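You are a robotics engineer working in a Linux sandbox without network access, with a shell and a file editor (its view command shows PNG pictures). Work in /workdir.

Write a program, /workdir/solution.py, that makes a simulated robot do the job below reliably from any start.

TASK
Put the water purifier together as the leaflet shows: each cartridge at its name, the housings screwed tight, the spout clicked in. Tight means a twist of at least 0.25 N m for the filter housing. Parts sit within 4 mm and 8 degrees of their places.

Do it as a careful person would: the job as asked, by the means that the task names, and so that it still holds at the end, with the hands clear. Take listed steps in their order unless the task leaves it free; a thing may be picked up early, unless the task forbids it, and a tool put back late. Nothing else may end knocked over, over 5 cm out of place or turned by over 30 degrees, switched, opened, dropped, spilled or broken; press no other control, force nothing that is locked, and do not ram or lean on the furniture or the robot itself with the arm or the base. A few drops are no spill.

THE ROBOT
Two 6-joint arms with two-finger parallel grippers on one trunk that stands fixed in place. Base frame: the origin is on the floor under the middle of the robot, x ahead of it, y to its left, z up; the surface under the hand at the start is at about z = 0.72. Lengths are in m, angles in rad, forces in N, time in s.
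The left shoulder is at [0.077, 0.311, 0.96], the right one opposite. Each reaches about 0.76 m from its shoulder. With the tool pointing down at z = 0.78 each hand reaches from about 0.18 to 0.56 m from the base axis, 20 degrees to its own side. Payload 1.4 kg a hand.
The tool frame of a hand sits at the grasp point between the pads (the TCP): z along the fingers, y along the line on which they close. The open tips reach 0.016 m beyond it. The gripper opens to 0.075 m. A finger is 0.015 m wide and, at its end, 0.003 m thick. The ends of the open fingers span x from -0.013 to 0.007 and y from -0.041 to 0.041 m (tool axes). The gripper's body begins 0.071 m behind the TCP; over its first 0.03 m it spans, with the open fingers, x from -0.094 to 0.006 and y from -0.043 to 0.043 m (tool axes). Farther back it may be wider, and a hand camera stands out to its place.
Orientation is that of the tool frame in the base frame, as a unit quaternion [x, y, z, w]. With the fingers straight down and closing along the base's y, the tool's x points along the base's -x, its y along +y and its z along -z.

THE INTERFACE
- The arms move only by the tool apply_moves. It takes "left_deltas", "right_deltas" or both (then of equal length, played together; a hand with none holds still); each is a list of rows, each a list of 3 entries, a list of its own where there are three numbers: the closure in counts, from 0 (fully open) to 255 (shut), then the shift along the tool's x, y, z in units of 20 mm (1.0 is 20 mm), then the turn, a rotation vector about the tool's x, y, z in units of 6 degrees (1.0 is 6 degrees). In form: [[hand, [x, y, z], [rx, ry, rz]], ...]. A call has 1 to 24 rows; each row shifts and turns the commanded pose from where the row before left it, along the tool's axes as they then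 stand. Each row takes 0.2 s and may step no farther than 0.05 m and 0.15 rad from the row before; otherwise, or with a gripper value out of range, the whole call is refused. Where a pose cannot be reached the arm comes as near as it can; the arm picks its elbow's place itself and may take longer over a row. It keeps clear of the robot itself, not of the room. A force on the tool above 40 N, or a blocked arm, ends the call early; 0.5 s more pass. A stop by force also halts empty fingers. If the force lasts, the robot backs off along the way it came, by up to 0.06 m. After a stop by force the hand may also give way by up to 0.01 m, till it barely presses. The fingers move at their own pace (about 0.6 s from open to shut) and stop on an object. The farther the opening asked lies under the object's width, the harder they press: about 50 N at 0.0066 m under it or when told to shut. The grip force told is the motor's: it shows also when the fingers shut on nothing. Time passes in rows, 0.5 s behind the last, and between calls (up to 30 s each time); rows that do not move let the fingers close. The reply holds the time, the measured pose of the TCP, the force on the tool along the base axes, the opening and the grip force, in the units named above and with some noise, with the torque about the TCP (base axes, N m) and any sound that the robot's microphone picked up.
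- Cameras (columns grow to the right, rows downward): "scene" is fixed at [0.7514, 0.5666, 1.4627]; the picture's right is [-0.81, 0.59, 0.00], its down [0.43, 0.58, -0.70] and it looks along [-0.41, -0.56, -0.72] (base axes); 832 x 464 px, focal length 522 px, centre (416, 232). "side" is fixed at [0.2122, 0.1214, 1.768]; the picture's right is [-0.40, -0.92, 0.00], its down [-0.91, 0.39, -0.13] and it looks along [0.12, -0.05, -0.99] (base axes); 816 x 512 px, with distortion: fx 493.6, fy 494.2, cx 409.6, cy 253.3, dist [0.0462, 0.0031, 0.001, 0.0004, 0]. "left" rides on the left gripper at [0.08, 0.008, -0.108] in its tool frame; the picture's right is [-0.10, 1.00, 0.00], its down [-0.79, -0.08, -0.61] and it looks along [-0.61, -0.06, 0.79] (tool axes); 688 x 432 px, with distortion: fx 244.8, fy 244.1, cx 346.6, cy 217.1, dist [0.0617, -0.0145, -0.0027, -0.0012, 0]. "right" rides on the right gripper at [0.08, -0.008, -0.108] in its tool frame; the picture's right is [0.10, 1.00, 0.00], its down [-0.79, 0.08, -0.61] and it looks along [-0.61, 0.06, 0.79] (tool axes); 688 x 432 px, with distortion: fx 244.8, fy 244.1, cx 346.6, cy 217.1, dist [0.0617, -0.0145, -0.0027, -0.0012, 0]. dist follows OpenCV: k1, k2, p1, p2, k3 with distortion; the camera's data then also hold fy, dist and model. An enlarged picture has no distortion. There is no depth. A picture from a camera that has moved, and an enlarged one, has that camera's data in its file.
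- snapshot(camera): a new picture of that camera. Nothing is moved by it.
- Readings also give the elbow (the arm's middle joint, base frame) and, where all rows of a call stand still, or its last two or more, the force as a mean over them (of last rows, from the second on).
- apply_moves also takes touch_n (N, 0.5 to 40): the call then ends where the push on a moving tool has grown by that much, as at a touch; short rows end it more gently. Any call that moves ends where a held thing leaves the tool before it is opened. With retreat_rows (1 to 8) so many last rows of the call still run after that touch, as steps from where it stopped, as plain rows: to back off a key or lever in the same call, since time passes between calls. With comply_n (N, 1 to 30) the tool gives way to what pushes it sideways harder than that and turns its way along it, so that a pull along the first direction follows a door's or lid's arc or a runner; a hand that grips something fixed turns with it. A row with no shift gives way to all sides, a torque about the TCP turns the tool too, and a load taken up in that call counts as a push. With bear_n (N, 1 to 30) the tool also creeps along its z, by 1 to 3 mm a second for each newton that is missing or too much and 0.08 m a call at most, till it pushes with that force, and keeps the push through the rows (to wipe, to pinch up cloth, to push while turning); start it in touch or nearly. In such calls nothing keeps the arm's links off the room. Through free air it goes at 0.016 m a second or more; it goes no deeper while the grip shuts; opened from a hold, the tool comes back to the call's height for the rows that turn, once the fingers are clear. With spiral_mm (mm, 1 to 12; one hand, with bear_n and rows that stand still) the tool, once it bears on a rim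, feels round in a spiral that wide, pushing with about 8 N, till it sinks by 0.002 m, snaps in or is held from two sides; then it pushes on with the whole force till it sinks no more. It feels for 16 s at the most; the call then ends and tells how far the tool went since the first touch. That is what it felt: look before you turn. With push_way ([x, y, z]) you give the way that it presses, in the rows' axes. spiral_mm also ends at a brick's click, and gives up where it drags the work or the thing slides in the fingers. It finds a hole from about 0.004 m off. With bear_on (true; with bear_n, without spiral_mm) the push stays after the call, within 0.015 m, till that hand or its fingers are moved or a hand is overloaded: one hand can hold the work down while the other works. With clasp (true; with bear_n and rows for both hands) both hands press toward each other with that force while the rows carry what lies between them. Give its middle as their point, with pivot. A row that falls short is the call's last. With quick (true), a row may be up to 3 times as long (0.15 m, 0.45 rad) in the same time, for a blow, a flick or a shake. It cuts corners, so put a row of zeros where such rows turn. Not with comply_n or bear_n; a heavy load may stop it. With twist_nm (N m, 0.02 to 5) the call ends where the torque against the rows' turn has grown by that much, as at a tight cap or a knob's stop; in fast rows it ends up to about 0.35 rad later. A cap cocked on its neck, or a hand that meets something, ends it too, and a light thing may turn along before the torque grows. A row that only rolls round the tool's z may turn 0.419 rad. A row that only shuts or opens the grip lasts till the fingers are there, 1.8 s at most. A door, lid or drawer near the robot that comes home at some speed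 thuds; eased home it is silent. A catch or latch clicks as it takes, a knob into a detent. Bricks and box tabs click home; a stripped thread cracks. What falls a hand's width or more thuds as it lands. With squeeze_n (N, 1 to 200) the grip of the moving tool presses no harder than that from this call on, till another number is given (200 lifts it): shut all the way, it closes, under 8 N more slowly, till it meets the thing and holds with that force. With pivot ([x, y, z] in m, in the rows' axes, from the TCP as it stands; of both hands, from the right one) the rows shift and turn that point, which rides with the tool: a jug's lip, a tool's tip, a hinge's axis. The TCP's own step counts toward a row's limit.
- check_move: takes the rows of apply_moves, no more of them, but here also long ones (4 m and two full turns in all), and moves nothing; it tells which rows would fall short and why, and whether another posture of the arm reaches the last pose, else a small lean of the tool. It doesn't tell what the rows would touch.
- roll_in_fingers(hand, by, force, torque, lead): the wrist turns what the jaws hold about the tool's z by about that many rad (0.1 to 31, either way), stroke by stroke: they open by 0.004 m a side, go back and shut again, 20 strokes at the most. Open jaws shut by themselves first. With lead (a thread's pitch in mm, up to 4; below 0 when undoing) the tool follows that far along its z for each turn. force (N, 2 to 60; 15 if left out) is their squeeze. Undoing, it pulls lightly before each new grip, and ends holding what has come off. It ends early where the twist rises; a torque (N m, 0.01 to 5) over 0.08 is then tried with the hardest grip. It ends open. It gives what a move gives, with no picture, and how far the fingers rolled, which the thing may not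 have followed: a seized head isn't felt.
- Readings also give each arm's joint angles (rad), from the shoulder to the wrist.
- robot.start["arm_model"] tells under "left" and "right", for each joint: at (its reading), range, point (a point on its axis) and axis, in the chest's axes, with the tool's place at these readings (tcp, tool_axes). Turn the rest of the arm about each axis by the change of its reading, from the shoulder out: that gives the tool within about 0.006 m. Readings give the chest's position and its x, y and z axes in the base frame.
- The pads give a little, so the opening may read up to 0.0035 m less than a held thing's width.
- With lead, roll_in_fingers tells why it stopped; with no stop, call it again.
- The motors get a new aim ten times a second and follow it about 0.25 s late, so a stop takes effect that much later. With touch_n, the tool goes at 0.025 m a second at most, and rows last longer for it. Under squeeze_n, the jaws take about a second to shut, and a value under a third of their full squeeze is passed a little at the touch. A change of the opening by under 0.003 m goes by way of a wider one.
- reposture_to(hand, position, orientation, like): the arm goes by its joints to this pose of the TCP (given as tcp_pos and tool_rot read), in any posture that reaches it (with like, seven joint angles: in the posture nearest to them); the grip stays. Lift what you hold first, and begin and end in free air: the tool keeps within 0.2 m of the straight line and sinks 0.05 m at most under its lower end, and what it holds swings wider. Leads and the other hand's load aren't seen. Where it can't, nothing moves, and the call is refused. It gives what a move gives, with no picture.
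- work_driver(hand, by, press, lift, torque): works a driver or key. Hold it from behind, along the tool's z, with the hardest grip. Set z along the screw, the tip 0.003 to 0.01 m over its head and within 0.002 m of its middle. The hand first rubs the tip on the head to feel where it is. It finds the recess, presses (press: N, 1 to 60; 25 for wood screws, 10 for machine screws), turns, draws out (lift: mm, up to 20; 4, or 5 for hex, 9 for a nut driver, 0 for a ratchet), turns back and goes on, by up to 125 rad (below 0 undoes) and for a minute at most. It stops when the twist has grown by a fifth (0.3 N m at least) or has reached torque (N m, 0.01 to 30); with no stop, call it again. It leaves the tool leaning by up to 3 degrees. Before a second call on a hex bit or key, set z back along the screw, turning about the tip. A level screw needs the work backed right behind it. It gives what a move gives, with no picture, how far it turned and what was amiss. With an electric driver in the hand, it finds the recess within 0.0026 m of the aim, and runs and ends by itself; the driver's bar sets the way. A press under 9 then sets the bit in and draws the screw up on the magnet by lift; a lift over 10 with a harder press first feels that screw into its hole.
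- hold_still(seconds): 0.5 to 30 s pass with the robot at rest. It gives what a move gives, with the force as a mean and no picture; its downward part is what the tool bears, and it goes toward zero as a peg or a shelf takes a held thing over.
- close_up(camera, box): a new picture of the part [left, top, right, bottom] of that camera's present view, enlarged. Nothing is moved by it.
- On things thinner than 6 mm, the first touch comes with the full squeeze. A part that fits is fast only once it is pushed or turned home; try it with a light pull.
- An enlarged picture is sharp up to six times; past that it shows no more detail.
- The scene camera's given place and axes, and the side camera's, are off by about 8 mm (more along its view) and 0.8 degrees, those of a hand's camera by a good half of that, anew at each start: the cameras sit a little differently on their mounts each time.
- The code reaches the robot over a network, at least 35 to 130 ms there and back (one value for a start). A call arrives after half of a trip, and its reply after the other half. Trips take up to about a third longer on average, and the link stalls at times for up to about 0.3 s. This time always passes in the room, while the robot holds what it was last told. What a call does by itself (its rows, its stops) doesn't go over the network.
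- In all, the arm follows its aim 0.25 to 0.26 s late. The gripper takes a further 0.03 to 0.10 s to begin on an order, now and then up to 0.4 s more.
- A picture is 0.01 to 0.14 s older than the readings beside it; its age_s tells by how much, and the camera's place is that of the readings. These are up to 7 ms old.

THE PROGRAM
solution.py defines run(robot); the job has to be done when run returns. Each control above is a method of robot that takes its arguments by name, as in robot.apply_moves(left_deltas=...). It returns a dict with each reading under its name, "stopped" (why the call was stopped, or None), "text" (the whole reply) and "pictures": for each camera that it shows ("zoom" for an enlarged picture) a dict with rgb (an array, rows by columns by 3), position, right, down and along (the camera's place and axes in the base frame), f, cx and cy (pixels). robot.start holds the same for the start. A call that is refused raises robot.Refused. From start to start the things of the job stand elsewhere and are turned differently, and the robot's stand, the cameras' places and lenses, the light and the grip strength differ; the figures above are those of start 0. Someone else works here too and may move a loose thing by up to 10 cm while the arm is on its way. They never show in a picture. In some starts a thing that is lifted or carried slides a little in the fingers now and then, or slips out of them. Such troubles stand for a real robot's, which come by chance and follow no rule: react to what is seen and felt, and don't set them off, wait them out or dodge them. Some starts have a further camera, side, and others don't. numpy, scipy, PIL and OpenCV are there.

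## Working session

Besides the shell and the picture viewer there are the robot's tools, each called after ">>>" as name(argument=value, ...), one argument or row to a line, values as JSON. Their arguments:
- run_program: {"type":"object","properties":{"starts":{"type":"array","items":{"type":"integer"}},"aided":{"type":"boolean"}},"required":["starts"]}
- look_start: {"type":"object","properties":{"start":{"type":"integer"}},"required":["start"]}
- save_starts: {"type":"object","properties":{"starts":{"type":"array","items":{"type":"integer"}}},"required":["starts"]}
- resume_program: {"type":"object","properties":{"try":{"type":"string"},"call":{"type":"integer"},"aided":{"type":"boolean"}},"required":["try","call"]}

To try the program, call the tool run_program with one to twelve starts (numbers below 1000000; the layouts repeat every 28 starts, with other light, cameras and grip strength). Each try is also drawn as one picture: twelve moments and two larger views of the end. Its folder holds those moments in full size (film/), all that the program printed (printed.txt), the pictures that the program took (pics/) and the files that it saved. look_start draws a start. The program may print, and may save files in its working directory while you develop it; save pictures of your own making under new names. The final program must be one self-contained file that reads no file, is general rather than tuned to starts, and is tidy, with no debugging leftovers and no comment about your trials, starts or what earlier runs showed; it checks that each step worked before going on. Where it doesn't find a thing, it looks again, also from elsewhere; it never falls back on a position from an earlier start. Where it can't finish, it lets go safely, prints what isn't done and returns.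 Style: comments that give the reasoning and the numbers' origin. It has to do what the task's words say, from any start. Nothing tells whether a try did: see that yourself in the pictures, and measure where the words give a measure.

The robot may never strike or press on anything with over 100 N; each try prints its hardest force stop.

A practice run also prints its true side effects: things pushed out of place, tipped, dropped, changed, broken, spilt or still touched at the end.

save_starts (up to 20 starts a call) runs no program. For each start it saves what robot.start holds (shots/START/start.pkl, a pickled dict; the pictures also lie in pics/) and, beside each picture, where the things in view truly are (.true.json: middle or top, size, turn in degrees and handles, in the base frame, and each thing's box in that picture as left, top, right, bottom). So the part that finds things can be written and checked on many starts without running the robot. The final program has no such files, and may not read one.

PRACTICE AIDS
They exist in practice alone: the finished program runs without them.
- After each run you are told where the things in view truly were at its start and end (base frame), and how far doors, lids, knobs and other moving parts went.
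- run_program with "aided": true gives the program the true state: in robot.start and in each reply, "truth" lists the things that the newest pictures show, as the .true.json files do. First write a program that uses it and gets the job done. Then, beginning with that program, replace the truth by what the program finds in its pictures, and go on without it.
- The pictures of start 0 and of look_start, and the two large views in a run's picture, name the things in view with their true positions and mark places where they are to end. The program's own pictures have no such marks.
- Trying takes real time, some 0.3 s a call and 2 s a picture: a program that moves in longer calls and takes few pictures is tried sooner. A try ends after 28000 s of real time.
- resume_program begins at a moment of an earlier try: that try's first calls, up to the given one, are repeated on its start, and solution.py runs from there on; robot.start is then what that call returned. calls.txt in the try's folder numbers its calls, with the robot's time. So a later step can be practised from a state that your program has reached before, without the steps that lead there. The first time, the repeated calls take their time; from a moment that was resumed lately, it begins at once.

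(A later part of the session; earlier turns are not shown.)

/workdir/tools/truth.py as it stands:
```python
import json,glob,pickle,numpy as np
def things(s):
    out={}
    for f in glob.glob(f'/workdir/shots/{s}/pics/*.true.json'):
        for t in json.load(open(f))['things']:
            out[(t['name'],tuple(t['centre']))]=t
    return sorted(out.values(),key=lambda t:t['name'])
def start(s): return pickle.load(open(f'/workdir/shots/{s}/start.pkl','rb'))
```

View /workdir/view/a.png

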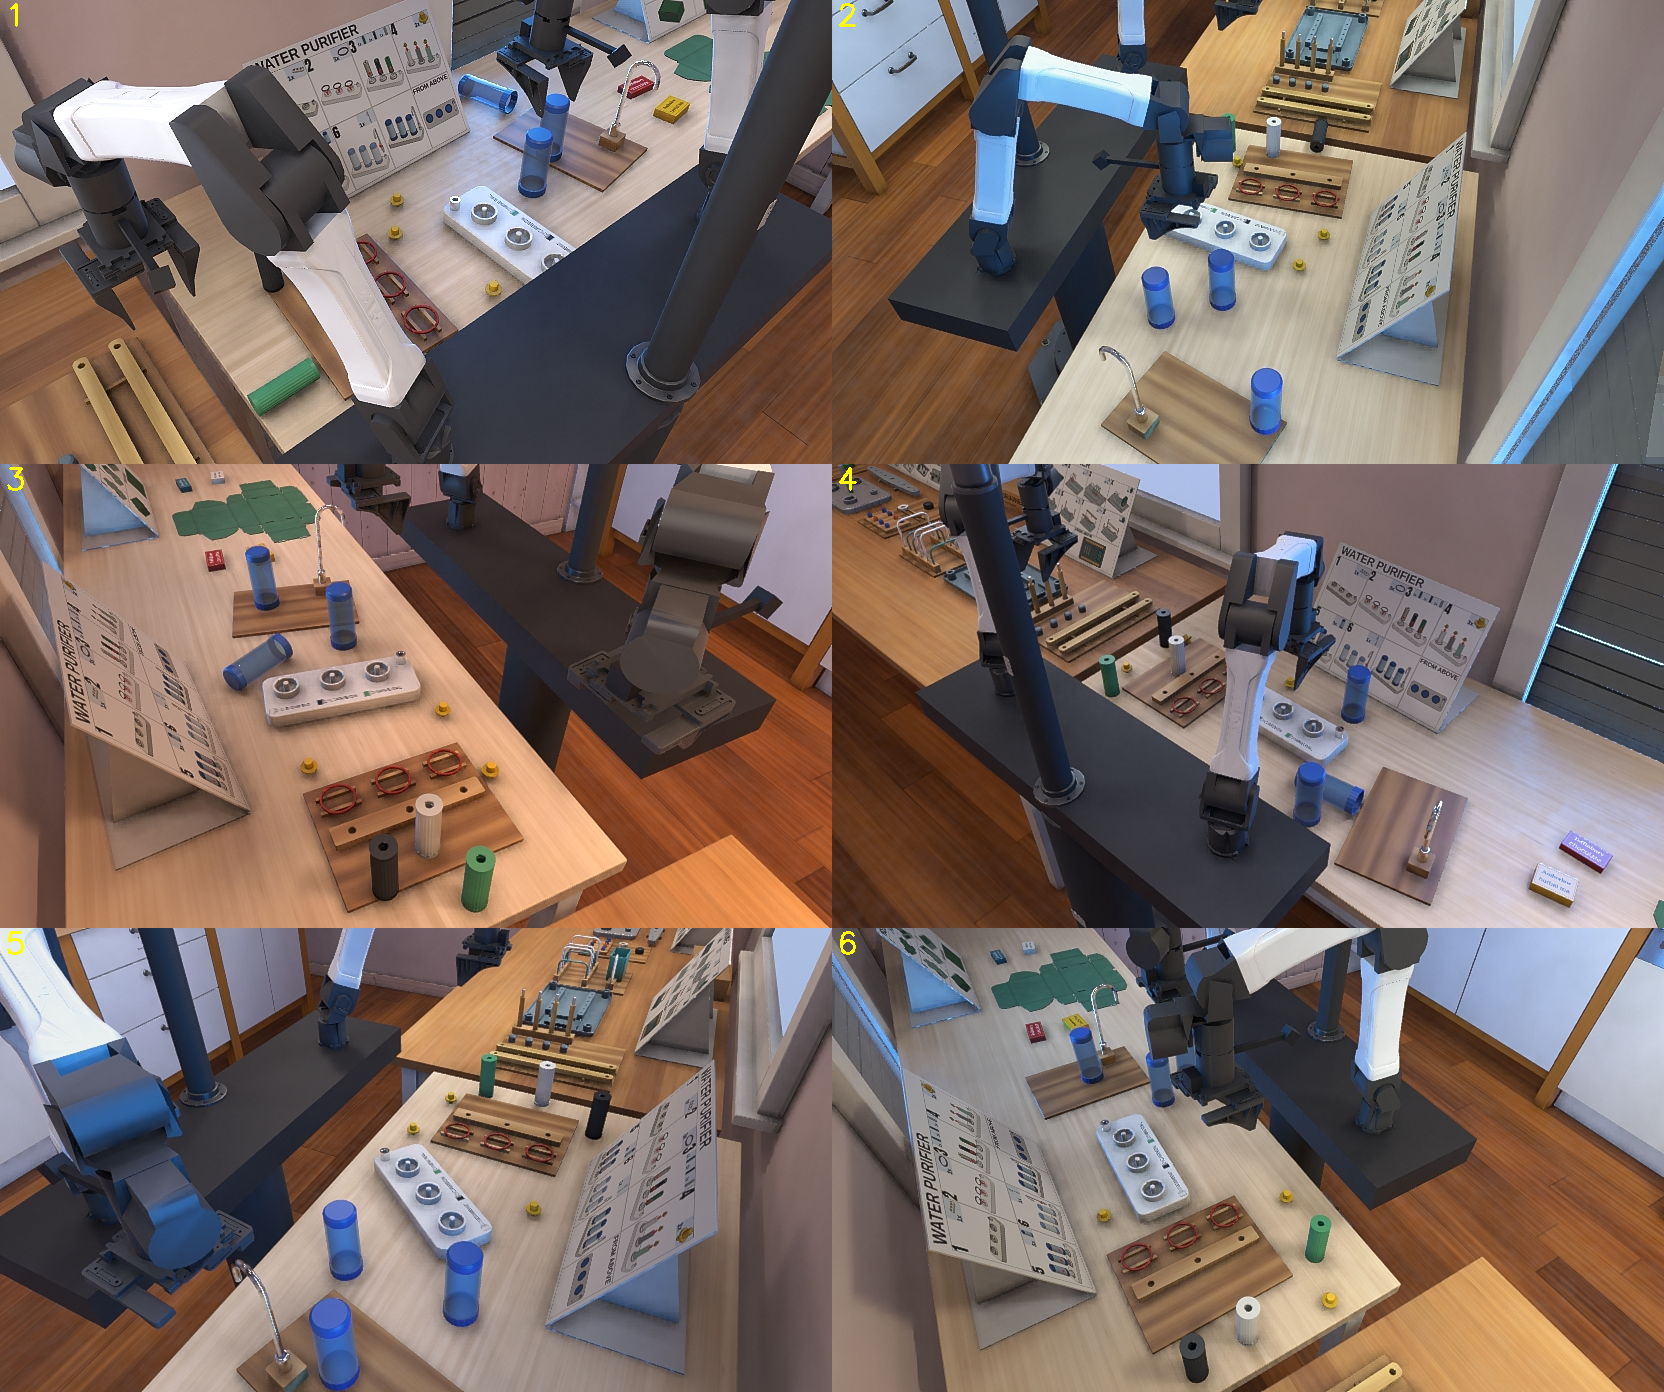

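View /workdir/view/b.png

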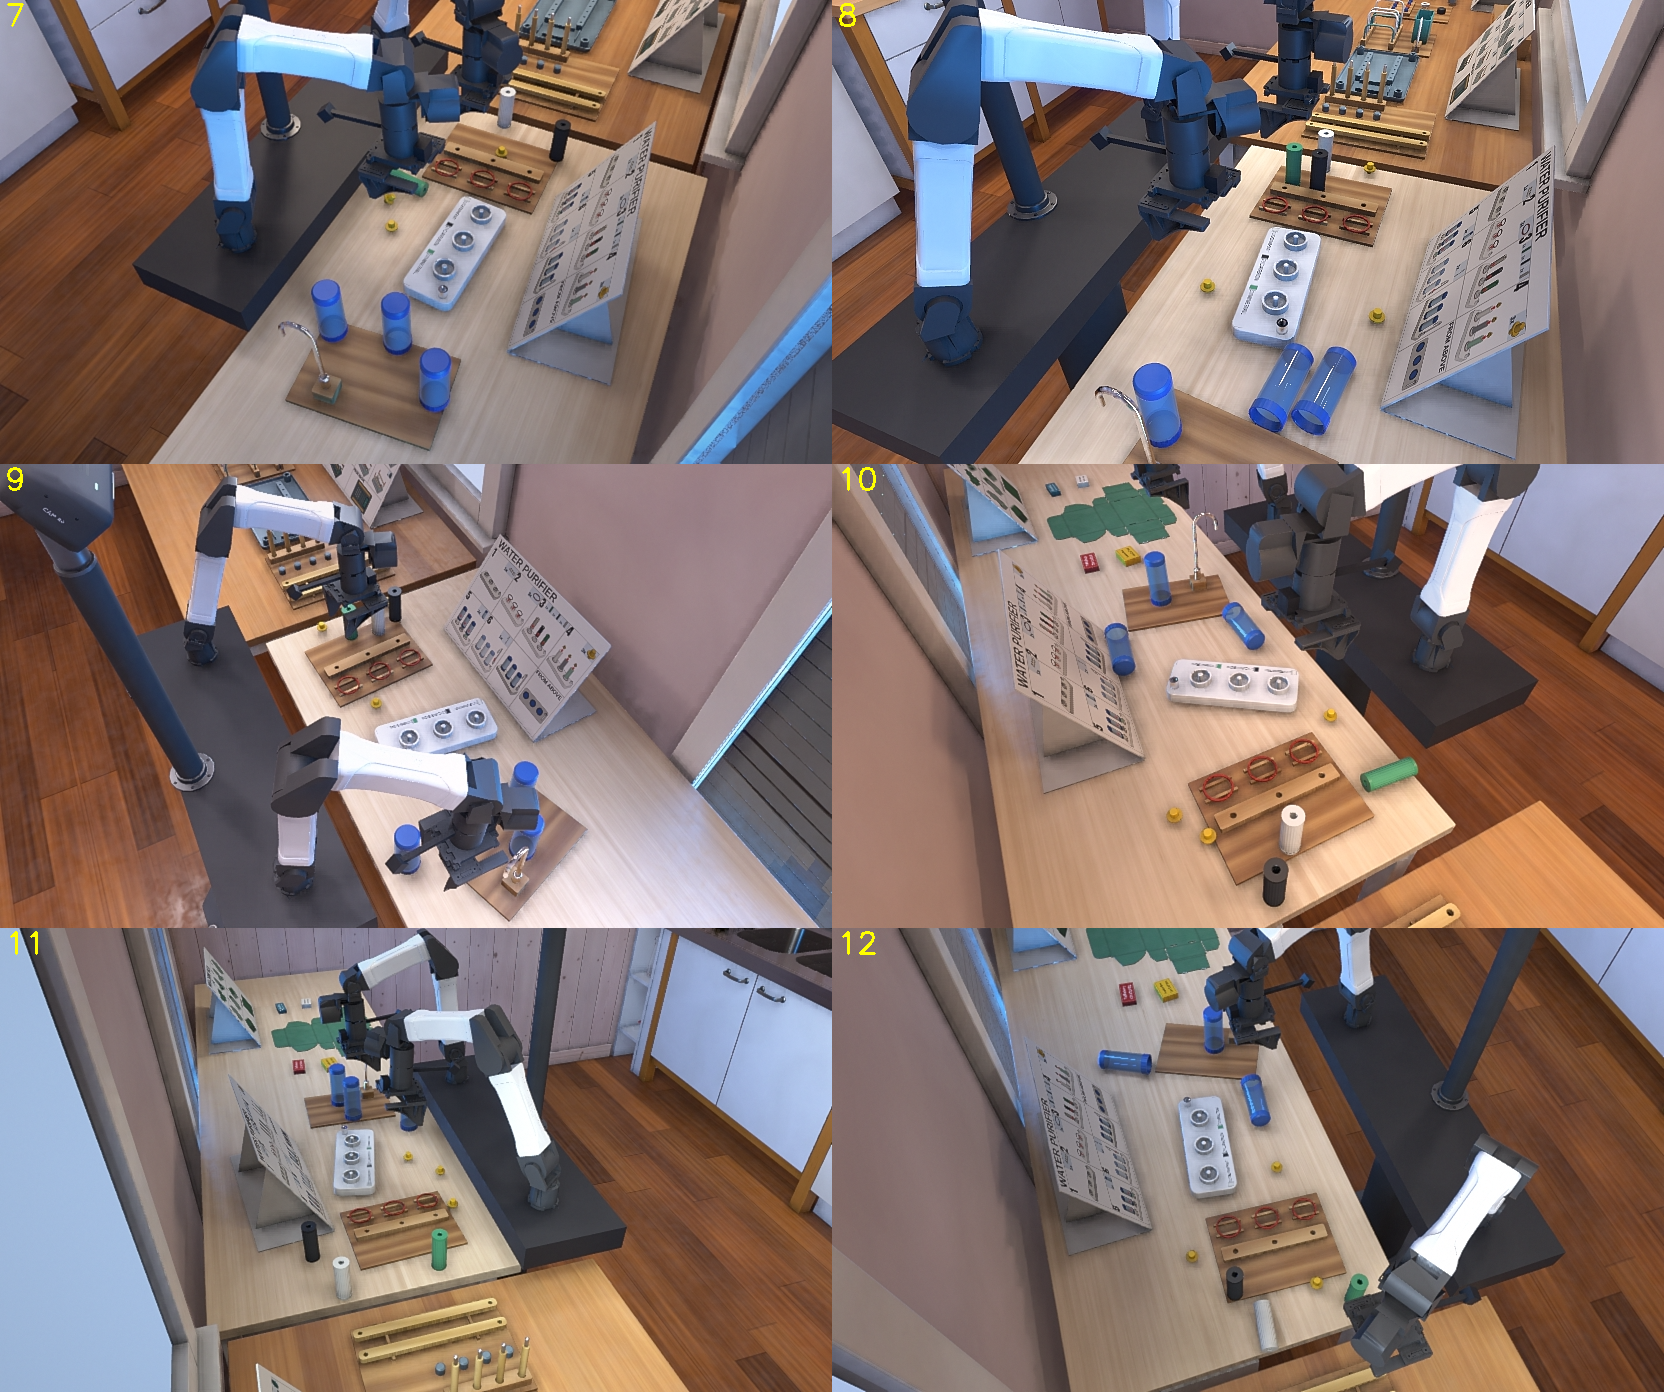

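```bash
cd /workdir; cat > tools/kin0.py <<'E'
import numpy as np
from scipy.spatial.transform import Rotation as Rot
def rv(v): return Rot.from_rotvec(v).as_matrix()
class Kin:
    def __init__(s,m,chest):
        idx=[0,1,3,4,5,6]
        s.at=np.array(m['at'])[idx]; s.rng=np.array(m['range'])[idx]
        s.pt=np.array(m['point'])[idx]+chest; s.ax=np.array(m['axis'])[idx]; s.ax/=np.linalg.norm(s.ax,axis=1)[:,None]
        s.tcp=np.array(m['tcp'])+chest; s.R=np.array(m['tool_axes']).T
    def fk(s,q):
        R=np.eye(3);p=np.zeros(3);P=[];A=[]
        for i in range(6):
            P.append(R@s.pt[i]+p);A.append(R@s.ax[i])
            Ri=rv(s.ax[i]*(q[i]-s.at[i])); p=p+R@(s.pt[i]-Ri@s.pt[i]); R=R@Ri
        return R@s.R,R@s.tcp+p,np.array(P),np.array(A)
    def ik(s,R,p,q=None):
        q=s.at.copy() if q is None else q.copy()
        for it in range(60):
            Rc,pc,P,A=s.fk(q)
            e=np.r_[p-pc,0.3*Rot.from_matrix(R@Rc.T).as_rotvec()]
            if np.linalg.norm(e)<1e-5:break
            J=np.vstack([np.cross(A,pc-P).T,0.3*A.T])
            dq=np.linalg.solve(J.T@J+1e-4*np.eye(6),J.T@e)
            dq*=min(1,0.4/np.abs(dq).max())
            q=np.clip(q+dq,s.rng[:,0],s.rng[:,1])
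        return q,np.linalg.norm(e)
E
python3 - <<'E'
import sys; sys.path.insert(0,'tools')
from truth import *; from kin0 import *
np.set_printoptions(precision=4,suppress=True,linewidth=150)
for s in (0,5):
  st=start(s)
  for h in ('left','right'):
    k=Kin(st['arm_model'][h],np.array([0,0,.96]))
    R,p,P,A=k.fk(np.array([0,0,np.pi/2,0,np.pi/2,0]))
    print(h,p,'\n',R,'\n',P,'\n',A)
k=Kin(start(0)['arm_model']['left'],np.array([0,0,.96]))
R0=np.diag([-1.,1,-1])
for tilt in (-45,-30,-15,0,15,30,45,60,90):
  for yaw in (0,90):
   out=[]
   for z in (0.74,0.78,0.85,0.92,1.0,1.1):
    ok=[]
    q=None
    for r in np.arange(0.1,0.8,0.01):
        R=rv([0,-np.radians(tilt),0])@rv([0,0,np.radians(yaw)])@R0
        q,e=k.ik(R,np.array([0.06+r,0.3,z]),np.array([0,.5,1.5,1,1.57,0]))
        if e<1e-3: ok.append(r)
    out.append('%.2f:%s'%(z,'%.2f-%.2f'%(min(ok),max(ok)) if ok else None))
   print(tilt,yaw,out)
E
```

```text
left [0.5653 0.2999 1.24  ] 
 [[ 0.      0.      1.    ]
 [ 0.      1.     -0.0001]
 [-1.      0.     -0.    ]] 
 [[0.06   0.3    0.9191]
 [0.08   0.3    0.96  ]
 [0.08   0.3    1.224 ]
 [0.325  0.3    1.284 ]
 [0.399  0.3    1.3235]
 [0.4343 0.3    1.2841]] 
 [[ 0.      0.     -1.    ]
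 [ 0.      1.      0.    ]
 [ 0.      1.     -0.    ]
 [ 0.      1.      0.    ]
 [-0.0001  0.0001  1.    ]
 [-1.      0.0001  0.    ]]
right [ 0.5653 -0.3     1.24  ] 
 [[ 0.     -0.      1.    ]
 [ 0.      1.      0.    ]
 [-1.     -0.      0.0001]] 
 [[ 0.06   -0.3     0.9191]
 [ 0.08   -0.2999  0.96  ]
 [ 0.08   -0.3     1.224 ]
 [ 0.325  -0.3     1.284 ]
 [ 0.3989 -0.3     1.3235]
 [ 0.4342 -0.3     1.284 ]] 
 [[ 0.      0.      1.    ]
 [-0.      1.      0.    ]
 [-0.      1.     -0.    ]
 [-0.      1.     -0.    ]
 [ 0.     -0.     -1.    ]
 [ 1.      0.      0.0001]]
left [0.5653 0.3    1.24  ] 
 [[ 0.     -0.      1.    ]
 [ 0.0001  1.      0.0001]
 [-1.      0.0001  0.    ]] 
 [[0.06   0.3    0.9191]
 [0.08   0.3    0.96  ]
 [0.0801 0.3    1.224 ]
 [0.325  0.3    1.284 ]
 [0.399  0.3    1.3235]
 [0.4342 0.3    1.284 ]] 
 [[ 0.      0.     -1.    ]
 [-0.      1.      0.    ]
 [-0.      1.     -0.    ]
 [-0.      1.      0.    ]
 [ 0.      0.      1.    ]
 [-1.     -0.0001 -0.    ]]
right [ 0.5653 -0.3     1.24  ] 
 [[-0.0001 -0.      1.    ]
 [ 0.0001  1.     -0.    ]
 [-1.      0.     -0.0002]] 
 [[ 0.06   -0.3     0.9191]
 [ 0.08   -0.3     0.96  ]
 [ 0.08   -0.3     1.224 ]
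 [ 0.325  -0.3     1.284 ]
 [ 0.399  -0.3     1.3235]
 [ 0.4343 -0.3     1.284 ]] 
 [[ 0.      0.      1.    ]
 [ 0.      1.      0.    ]
 [ 0.      1.     -0.    ]
 [ 0.      1.      0.    ]
 [-0.0002  0.     -1.    ]
 [ 1.     -0.     -0.0002]]
-45 0 ['0.74:0.10-0.28', '0.78:0.10-0.27', '0.85:0.10-0.23', '0.92:0.10-0.14', '1.00:None', '1.10:None']
-45 90 ['0.74:0.10-0.30', '0.78:0.10-0.29', '0.85:0.10-0.23', '0.92:None', '1.00:None', '1.10:None']
-30 0 ['0.74:0.10-0.36', '0.78:0.10-0.35', '0.85:0.10-0.31', '0.92:0.10-0.24', '1.00:None', '1.10:None']
-30 90 ['0.74:0.10-0.39', '0.78:0.10-0.37', '0.85:0.10-0.33', '0.92:0.10-0.23', '1.00:None', '1.10:None']
-15 0 ['0.74:0.10-0.43', '0.78:0.10-0.42', '0.85:0.10-0.40', '0.92:0.10-0.34', '1.00:None', '1.10:None']
-15 90 ['0.74:0.10-0.47', '0.78:0.10-0.46', '0.85:0.10-0.43', '0.92:0.10-0.37', '1.00:None', '1.10:None']
0 0 ['0.74:0.10-0.49', '0.78:0.10-0.48', '0.85:0.10-0.47', '0.92:0.10-0.44', '1.00:0.10-0.35', '1.10:None']
0 90 ['0.74:0.10-0.53', '0.78:0.10-0.53', '0.85:0.10-0.51', '0.92:0.10-0.48', '1.00:0.13-0.39', '1.10:None']
15 0 ['0.74:0.13-0.55', '0.78:0.10-0.55', '0.85:0.10-0.53', '0.92:0.10-0.51', '1.00:0.10-0.46', '1.10:None']
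15 90 ['0.74:0.16-0.59', '0.78:0.14-0.59', '0.85:0.10-0.58', '0.92:0.10-0.56', '1.00:0.10-0.51', '1.10:0.26-0.35']
30 0 ['0.74:0.19-0.61', '0.78:0.18-0.61', '0.85:0.10-0.60', '0.92:0.10-0.58', '1.00:0.10-0.54', '1.10:0.12-0.46']
30 90 ['0.74:0.22-0.65', '0.78:0.22-0.65', '0.85:0.10-0.64', '0.92:0.10-0.62', '1.00:0.11-0.59', '1.10:0.15-0.51']
45 0 ['0.74:0.25-0.67', '0.78:0.25-0.67', '0.85:0.14-0.66', '0.92:0.10-0.65', '1.00:0.10-0.61', '1.10:0.10-0.54']
45 90 ['0.74:0.26-0.70', '0.78:0.27-0.70', '0.85:0.10-0.70', '0.92:0.11-0.68', '1.00:0.13-0.66', '1.10:0.15-0.60']
60 0 ['0.74:0.34-0.71', '0.78:0.29-0.72', '0.85:0.28-0.72', '0.92:0.17-0.70', '1.00:0.11-0.68', '1.10:0.10-0.62']
60 90 ['0.74:0.10-0.73', '0.78:0.10-0.74', '0.85:0.10-0.74', '0.92:0.12-0.73', '1.00:0.15-0.71', '1.10:0.16-0.67']
90 0 ['0.74:0.59-0.74', '0.78:0.57-0.75', '0.85:0.53-0.77', '0.92:0.43-0.77', '1.00:0.24-0.77', '1.10:0.18-0.74']
90 90 ['0.74:0.10-0.72', '0.78:0.10-0.74', '0.85:0.11-0.76', '0.92:0.10-0.77', '1.00:0.33-0.77', '1.10:0.18-0.75']
```

```bash
cd /workdir; cat > solution.py <<'E'
import pickle,time,numpy as np
def run(robot):
    print([a for a in dir(robot) if not a.startswith('__')])
    t=time.time()
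    def show(n,r):
        nonlocal t
        print('--',n,'%.2f'%(time.time()-t),list(r.get('pictures',{})),[k for k in r if k not in robot.start]); print(r['text']); t=time.time()
    show('mv',robot.apply_moves(right_deltas=[[0,[0,0,-1],[0,0,0]]]*3))
    show('mv',robot.apply_moves(right_deltas=[[255,[0,0,0],[0,0,0]]]*3,left_deltas=[[255,[0,0,0],[0,0,0]]]*3))
    show('snap',robot.snapshot(camera='right'))
    r=robot.close_up(camera='right',box=[244,120,444,320]);show('zoom',r); print({k:(v if k!='rgb' else v.shape) for k,v in r['pictures']['zoom'].items()})
    r=robot.close_up(camera='right',box=[0,0,688,432]);show('zoom',r); print({k:(v if k!='rgb' else v.shape) for k,v in r['pictures']['zoom'].items()})
    show('hold',robot.hold_still(seconds=0.5))
    show('check',robot.check_move(left_deltas=[[0,[-20,0,0],[0,0,0]]]))
    show('rep',robot.reposture_to(hand='left',position=[0.3,0.3,1.0],orientation=[0,1,0,0]))
E
```

```text
(no output)
```

>>> run_program(
  starts=[0],
)

```text
start 0: the program ran to its end; ended at 5 s after 8 calls; force stops 0; side effects: none; picture: runs/004_start0/film.png
truly, at the start (base frame, m): purifier base middle [0.357, -0.06, 0.745], turned 26.0 degrees; seal ring middle [0.363, 0.251, 0.738], turned -95.0 degrees; sediment cartridge middle [0.405, 0.445, 0.77], turned -48.0 degrees; end plug middle [0.236, 0.099, 0.733], turned -8.0 degrees; seal ring middle [0.453, 0.243, 0.738], turned -95.0 degrees; carbon cartridge middle [0.482, 0.387, 0.778], turned -22.0 degrees; end plug middle [0.568, 0.024, 0.733], turned -44.0 degrees; seal ring middle [0.542, 0.235, 0.738], turned -95.0 degrees; mineral cartridge middle [0.265, 0.344, 0.77], turned -43.0 degrees; end plug middle [0.477, 0.115, 0.733], turned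 -111.0 degrees; filter housing middle [0.33, -0.253, 0.794], turned -94.0 degrees; filter housing middle [0.435, -0.271, 0.794], turned -74.0 degrees; filter housing middle [0.592, -0.192, 0.786], turned -177.0 degrees; purifier spout middle [0.315, -0.342, 0.834], turned -94.0 degrees; housing board middle [0.417, -0.299, 0.736], turned -94.0 degrees; side rail middle [0.44, 0.611, 0.742], turned 0.0 degrees
truly, at the end (base frame, m): purifier base middle [0.357, -0.06, 0.745], turned 26.0 degrees; seal ring middle [0.363, 0.251, 0.738], turned -95.0 degrees; sediment cartridge middle [0.405, 0.445, 0.77], turned -48.0 degrees; end plug middle [0.236, 0.099, 0.733], turned -8.0 degrees; seal ring middle [0.453, 0.243, 0.738], turned -95.0 degrees; carbon cartridge middle [0.482, 0.387, 0.778], turned -22.0 degrees; end plug middle [0.568, 0.024, 0.733], turned -44.0 degrees; seal ring middle [0.542, 0.235, 0.738], turned -95.0 degrees; mineral cartridge middle [0.265, 0.344, 0.77], turned -43.0 degrees; end plug middle [0.477, 0.115, 0.733], turned -111.0 degrees; filter housing middle [0.33, -0.253, 0.794], turned -94.0 degrees; filter housing middle [0.435, -0.271, 0.794], turned -74.0 degrees; filter housing middle [0.592, -0.192, 0.786], turned -177.0 degrees; purifier spout middle [0.315, -0.342, 0.834], turned -94.0 degrees; cartridge board middle [0.458, 0.307, 0.731], turned -95.0 degrees; housing board middle [0.417, -0.299, 0.736], turned -94.0 degrees
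n']
2.18 times; it has an f, cx and cy of its own
{'position': array([ 0.2334, -0.1234,  1.1167]), 'right': array([-0.1115,  0.9938, -0.0045]), 'down': array([0.765 , 0.0887, 0.6379]), 'along': array([ 0.6343,  0.0677, -0.7701]), 'f': 533.8, 'cx': 349.2, 'cy': 209.6, 'age_s': 0.051, 'rgb': (433, 688, 3)}
-- zoom 1.16 ['zoom'] ['1.04 times; it has an f, cx and cy of its own']
1.04 times; it has an f, cx and cy of its own
{'position': array([ 0.2334, -0.1234,  1.1167]), 'right': array([-0.1115,  0.9938, -0.0044]), 'down': array([0.765 , 0.0887, 0.6379]), 'along': array([ 0.6343,  0.0677, -0.7701]), 'f': 253.9, 'cx': 344.8, 'cy': 216.2, 'age_s': 0.032, 'rgb': (433, 688, 3)}
-- hold 0.96 [] ['left_mean force', 'right_mean force']
time_s: 4.1
left_tcp_pos: [0.2653, 0.4535, 0.976]
left_tool_rot: [-0.008, 1.0, -0.008, -0.011]
left_wrist_force: [-0.2, -0.3, -0.1]
left_mean force: [-0.05, 0.14, -0.11]
left_torque: [-0.01, 0.0, 0.02]
left_opening: 0.0001
left_finger_force: 35.8
left_joint angles: [-0.555, 0.105, 0.0, 1.735, 1.328, 1.569, -0.539]
left_elbow: [0.0992, 0.3243, 1.2233]
right_tcp_pos: [0.3171, -0.1142, 1.0118]
right_tool_rot: [-0.008, 1.0, 0.0, 0.017]
right_wrist_force: [-1.8, -1.5, -2.7]
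right_mean force: [-2.45, -1.39, -2.39]
right_torque: [0.03, -0.06, 0.03]
right_opening: 0.0002
right_finger_force: 34.1
right_joint angles: [0.564, 0.3, 0.0, 1.347, 1.466, 1.588, 0.548]
right_elbow: [0.1436, -0.2457, 1.21]
chest position: [0.0003, -0.0001, 0.9601]
chest axes: [[1.0, 0.0, 0.0], [0.0, 1.0, 0.0], [0.0, 0.0, 1.0]]
-- check 0.33 [] ['left hand would fall short']
left hand would fall short: row 1 (row 1: joint 4 at its end (1 is at the shoulder); short by 0.252 m and 0.0 rad; no clear posture reaches the last pose from here)
-- rep 1.10 [] []
time_s: 5.3
left_tcp_pos: [0.3017, 0.3016, 0.9907]
left_tool_rot: [0.021, 1.0, -0.003, -0.009]
left_wrist_force: [-0.5, -0.5, -2.8]
left_torque: [-0.03, -0.07, -0.07]
left_opening: 0.0001
left_finger_force: 35.5
left_joint angles: [-0.002, 0.066, 0.0, 1.717, 1.374, 1.566, -0.045]
left_elbow: [0.0963, 0.2998, 1.2264]
right_tcp_pos: [0.3171, -0.1142, 1.0119]
right_tool_rot: [-0.007, 1.0, 0.0, 0.017]
right_wrist_force: [-2.1, -1.2, -3.0]
right_torque: [0.03, -0.03, 0.01]
right_opening: 0.0002
right_finger_force: 34.1
right_joint angles: [0.564, 0.3, 0.0, 1.347, 1.466, 1.588, 0.548]
right_elbow: [0.1436, -0.2457, 1.21]
chest position: [0.0003, -0.0001, 0.9601]
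chest axes: [[1.0, 0.0, 0.0], [0.0, 1.0, 0.0], [0.0, 0.0, 1.0]]
```

```bash
cd /workdir; cut -c1-300 runs/004_start0/printed.txt | head -90; ls runs/004_start0/pics; cat runs/004_start0/calls.txt
```

```text
['Refused', '_answer', '_n', 'start']
-- mv 1.11 [] ["right joints allow a turn about the tool's z of"]
time_s: 1.3
left_tcp_pos: [0.2653, 0.4536, 0.976]
left_tool_rot: [-0.008, 1.0, -0.008, -0.01]
left_wrist_force: [-1.2, 0.1, -0.1]
left_torque: [-0.01, 0.02, -0.01]
left_opening: 0.075
left_finger_force: 0.0
left_joint angles: [-0.555, 0.105, 0.0, 1.735, 1.328, 1.569, -0.539]
left_elbow: [0.0992, 0.3243, 1.2233]
right_tcp_pos: [0.3206, -0.1125, 1.0107]
right_tool_rot: [-0.007, 1.0, 0.005, 0.024]
right_wrist_force: [-3.2, -1.9, -2.0]
right_torque: [0.05, -0.07, 0.0]
right_opening: 0.0746
right_finger_force: 0.1
right_joint angles: [0.562, 0.298, 0.0, 1.351, 1.445, 1.588, 0.548]
right_elbow: [0.1436, -0.2457, 1.21]
right joints allow a turn about the tool's z of: [1.396, -2.793]
chest position: [0.0003, -0.0001, 0.9601]
chest axes: [[1.0, 0.0, 0.0], [0.0, 1.0, 0.0], [0.0, 0.0, 1.0]]
-- mv 1.38 [] ['left_mean force', 'right_mean force', "left joints allow a turn about the tool's z of", "right joints allow a turn about the tool's z of"]
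time_s: 2.8
left_tcp_pos: [0.2653, 0.4535, 0.976]
left_tool_rot: [-0.008, 1.0, -0.008, -0.011]
left_wrist_force: [-0.7, -0.4, 0.7]
left_mean force: [-0.23, 0.19, 0.08]
left_torque: [-0.02, 0.03, -0.04]
left_opening: 0.0001
left_finger_force: 35.7
left_joint angles: [-0.555, 0.105, 0.0, 1.735, 1.328, 1.569, -0.539]
left_elbow: [0.0992, 0.3243, 1.2233]
right_tcp_pos: [0.317, -0.1142, 1.0117]
right_tool_rot: [-0.008, 1.0, 0.0, 0.017]
right_wrist_force: [-2.8, -1.6, -3.4]
right_mean force: [-2.67, -1.99, -2.76]
right_torque: [0.05, -0.06, 0.02]
right_opening: 0.0002
right_finger_force: 34.0
right_joint angles: [0.564, 0.3, 0.0, 1.347, 1.466, 1.588, 0.548]
right_elbow: [0.1436, -0.2457, 1.21]
left joints allow a turn about the tool's z of: [1.571, -2.793]
right joints allow a turn about the tool's z of: [1.396, -2.793]
chest position: [0.0003, -0.0001, 0.9601]
chest axes: [[1.0, 0.0, 0.0], [0.0, 1.0, 0.0], [0.0, 0.0, 1.0]]
-- snap 1.59 ['right'] ['taken']
taken
-- zoom 1.30 ['zoom'] ['2.18 times; it has an f, cx and cy of its own']
2.18 times; it has an f, cx and cy of its own
{'position': array([ 0.2334, -0.1234,  1.1167]), 'right': array([-0.1115,  0.9938, -0.0045]), 'down': array([0.765 , 0.0887, 0.6379]), 'along': array([ 0.6343,  0.0677, -0.7701]), 'f': 533.8, 'cx': 349.2, 'cy': 209.6, 'age_s': 0.051, 'rgb': (433, 688, 3)}
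-- zoom 1.16 ['zoom'] ['1.04 times; it has an f, cx and cy of its own']
1.04 times; it has an f, cx and cy of its own
{'position': array([ 0.2334, -0.1234,  1.1167]), 'right': array([-0.1115,  0.9938, -0.0044]), 'down': array([0.765 , 0.0887, 0.6379]), 'along': array([ 0.6343,  0.0677, -0.7701]), 'f': 253.9, 'cx': 344.8, 'cy': 216.2, 'age_s': 0.032, 'rgb': (433, 688, 3)}
-- hold 0.96 [] ['left_mean force', 'right_mean force']
time_s: 4.1
left_tcp_pos: [0.2653, 0.4535, 0.976]
left_tool_rot: [-0.008, 1.0, -0.008, -0.011]
left_wrist_force: [-0.2, -0.3, -0.1]
left_mean force: [-0.05, 0.14, -0.11]
left_torque: [-0.01, 0.0, 0.02]
left_opening: 0.0001
left_finger_force: 35.8
left_joint angles: [-0.555, 0.105, 0.0, 1.735, 1.328, 1.569, -0.539]
left_elbow: [0.0992, 0.3243, 1.2233]
right_tcp_pos: [0.3171, -0.1142, 1.0118]
right_tool_rot: [-0.008, 1.0, 0.0, 0.017]
right_wrist_force: [-1.8, -1.5, -2.7]
right_mean force: [-2.45, -1.39, -2.39]
right_torque: [0.03, -0.06, 0.03]
right_opening: 0.0002
right_finger_force: 34.1
right_joint angles: [0.564, 0.3, 0.0, 1.347, 1.466, 1.588, 0.548]
right_elbow: [0.1436, -0.2457, 1.21]
chest position: [0.0003, -0.0001, 0.9601]
chest axes: [[1.0, 0.0, 0.0], [0.0, 1.0, 0.0], [0.0, 0.0, 1.0]]
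-- check 0.33 [] ['left hand would fall short']
left hand would fall short: row 1 (row 1: joint 4 at its end (1 is at the shoulder); short by 0.252 m and 0.0 rad; no clear posture reaches the last pose from here)
-- rep 1.10 [] []
time_s: 5.3
left_tcp_pos: [0.3017, 0.3016, 0.9907]
left_tool_rot: [0.021, 1.0, -0.003, -0.009]
left_wrist_force: [-0.5, -0.5, -2.8]
left_torque: [-0.03, -0.07, -0.07]
left_opening: 0.0001
left_finger_force: 35.5
left_joint angles: [-0.002, 0.066, 0.0, 1.717, 1.374, 1.566, -0.045]
left_elbow: [0.0963, 0.2998, 1.2264]
right_tcp_pos: [0.3171, -0.1142, 1.0119]
right_tool_rot: [-0.007, 1.0, 0.0, 0.017]
000_left.json
000_left.png
000_right.json
000_right.png
000_scene.json
000_scene.png
000_side.json
000_side.png
003_right.json
003_right.png
004_zoom.json
004_zoom.png
005_zoom.json
005_zoom.png
1 1.3 s apply_moves
2 2.8 s apply_moves
3 2.9 s snapshot
4 3.0 s close_up
5 3.0 s close_up
6 4.1 s hold_still
7 4.2 s check_move
8 5.3 s reposture_to
```

```bash
cd /workdir; mkdir -p exp; cat > exp/lib0.py <<'E'
import numpy as np,pickle,time
from scipy.spatial.transform import Rotation as Rot
np.set_printoptions(precision=4,suppress=True,linewidth=170)
def rv(v): return Rot.from_rotvec(v).as_matrix()
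def lg(R): return Rot.from_matrix(R).as_rotvec()
R0=np.diag([-1.,1,-1])
def ori(yaw,tilt=0,side=0):
    return rv([0,0,np.radians(yaw)])@rv([np.radians(side),0,0])@rv([0,-np.radians(tilt),0])@R0
class Bot:
    def __init__(s,robot):
        s.r=robot; s.last=robot.start; s.log=[]; s.n=0
        s.cmd={h:s.pose(h) for h in('left','right')}; s.g={'left':0,'right':0}
        s.log.append(dict(n=0,name='start',res={k:v for k,v in robot.start.items() if k!='pictures'}))
    def pose(s,h): return Rot.from_quat(s.last[h+'_tool_rot']).as_matrix(),np.array(s.last[h+'_tcp_pos'])
    def call(s,name,**k):
        r=getattr(s.r,name)(**k); s.n+=1
        if 'time_s' in r: s.last=r
        s.log.append(dict(n=s.n,name=name,args=k,res={a:b for a,b in r.items() if a!='pictures'},state={a:b for a,b in s.last.items() if a not in('pictures','arm_model')},cmd=dict(s.cmd)))
        return r
    def save(s): pickle.dump(s.log,open('log.pkl','wb'))
    def goto(s,h,R,p,v=0.04,w=0.14,still=0,**k):
        Rc,pc=s.cmd[h]; p=np.array(p,float)
        d=lg(Rc.T@R); n=int(max(1,np.ceil(np.linalg.norm(p-pc)/v),np.ceil(np.linalg.norm(d)/w)))
        rows=[]
        for i in range(n):
            Ri=Rc@rv(d*i/n)
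            rows.append([s.g[h],list(Ri.T@(p-pc)/n/0.02),list(d/n/np.radians(6))])
        rows+=[[s.g[h],[0,0,0],[0,0,0]]]*still
        s.cmd[h]=(R,p)
        while rows:
            r=s.call('apply_moves',**{h+'_deltas':rows[:24]},**k); rows=rows[24:]
            if r['stopped']: print('STOP',r['stopped']); break
        Rm,pm=s.pose(h)
        print(s.n,h,'cmd',p,'err mm',(pm-p)*1e3,'deg',np.degrees(lg(Rm@R.T)),'F',r[h+'_wrist_force'],'open',r[h+'_opening'])
        return r
    def grip(s,h,g,n=3,**k):
        s.g[h]=g
        r=s.call('apply_moves',**{h+'_deltas':[[g,[0,0,0],[0,0,0]]]*n},**k)
        print(s.n,'grip',r[h+'_opening'],r[h+'_finger_force'],r['stopped']); return r
    def snap(s,h): return s.call('snapshot',camera=h)['pictures'][h]
    def zoom(s,h,box): return s.call('close_up',camera=h,box=[int(b) for b in box])['pictures']['zoom']
def proj(c,P):
    d=np.asarray(P)-c['position']; z=d@c['along']
    return np.stack([c['cx']+c['f']*(d@c['right'])/z,c['cy']+c['f']*(d@c['down'])/z],-1)
E
cat > exp/e1.py <<'E'
def run(robot):
    b=Bot(robot)
    T=[t for t in robot.start['truth'] if t['name']=='purifier base'][0]
    c=np.array(T['centre']); rng=np.random.default_rng(1)
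    for h,sy in (('right',-0.3),('left',0.3)):
        o='left' if h=='right' else 'right'
        b.goto(o,ori(0),[0.28,-sy*1.3,1.0])
        az=np.degrees(np.arctan2(c[1]-sy,c[0]-0.06))
        for yaw,tilt,side,z,dist in [(0,0,0,.98,0),(0,0,0,.9,0),(0,0,0,.85,0),(40,0,0,.9,0),(80,0,0,.9,0),(-40,0,0,.9,0),(-80,0,0,.9,0),(0,-20,0,.88,0),(0,20,0,.9,0),(0,0,25,.9,0),(0,0,-25,.9,0),(0,30,0,.95,0),(0,0,0,.9,0.08),(0,0,0,.9,-0.08),(0,0,0,.9,0)]:
            R=ori(az+yaw,tilt,side)
            look=R@np.array([-.45,0,.89]); cam0=R@np.array([.08,0,-.108])
            t=(z+cam0[2]-0.76)/-look[2]
            p=np.r_[c[:2]-look[:2]*t-cam0[:2],z]+dist*np.array([np.cos(np.radians(az)),np.sin(np.radians(az)),0])
            b.goto(h,R,p,still=2)
            b.snap(h)
            if yaw==0 and z<.91 and side==0 and dist==0: b.zoom(h,[180,0,520,300])
        b.goto(h,ori(az),b.cmd[h][1]*[1,1,0]+[0,0,0.98])
    b.save()
E
cat exp/lib0.py exp/e1.py > solution.py
```

```text
(no output)
```

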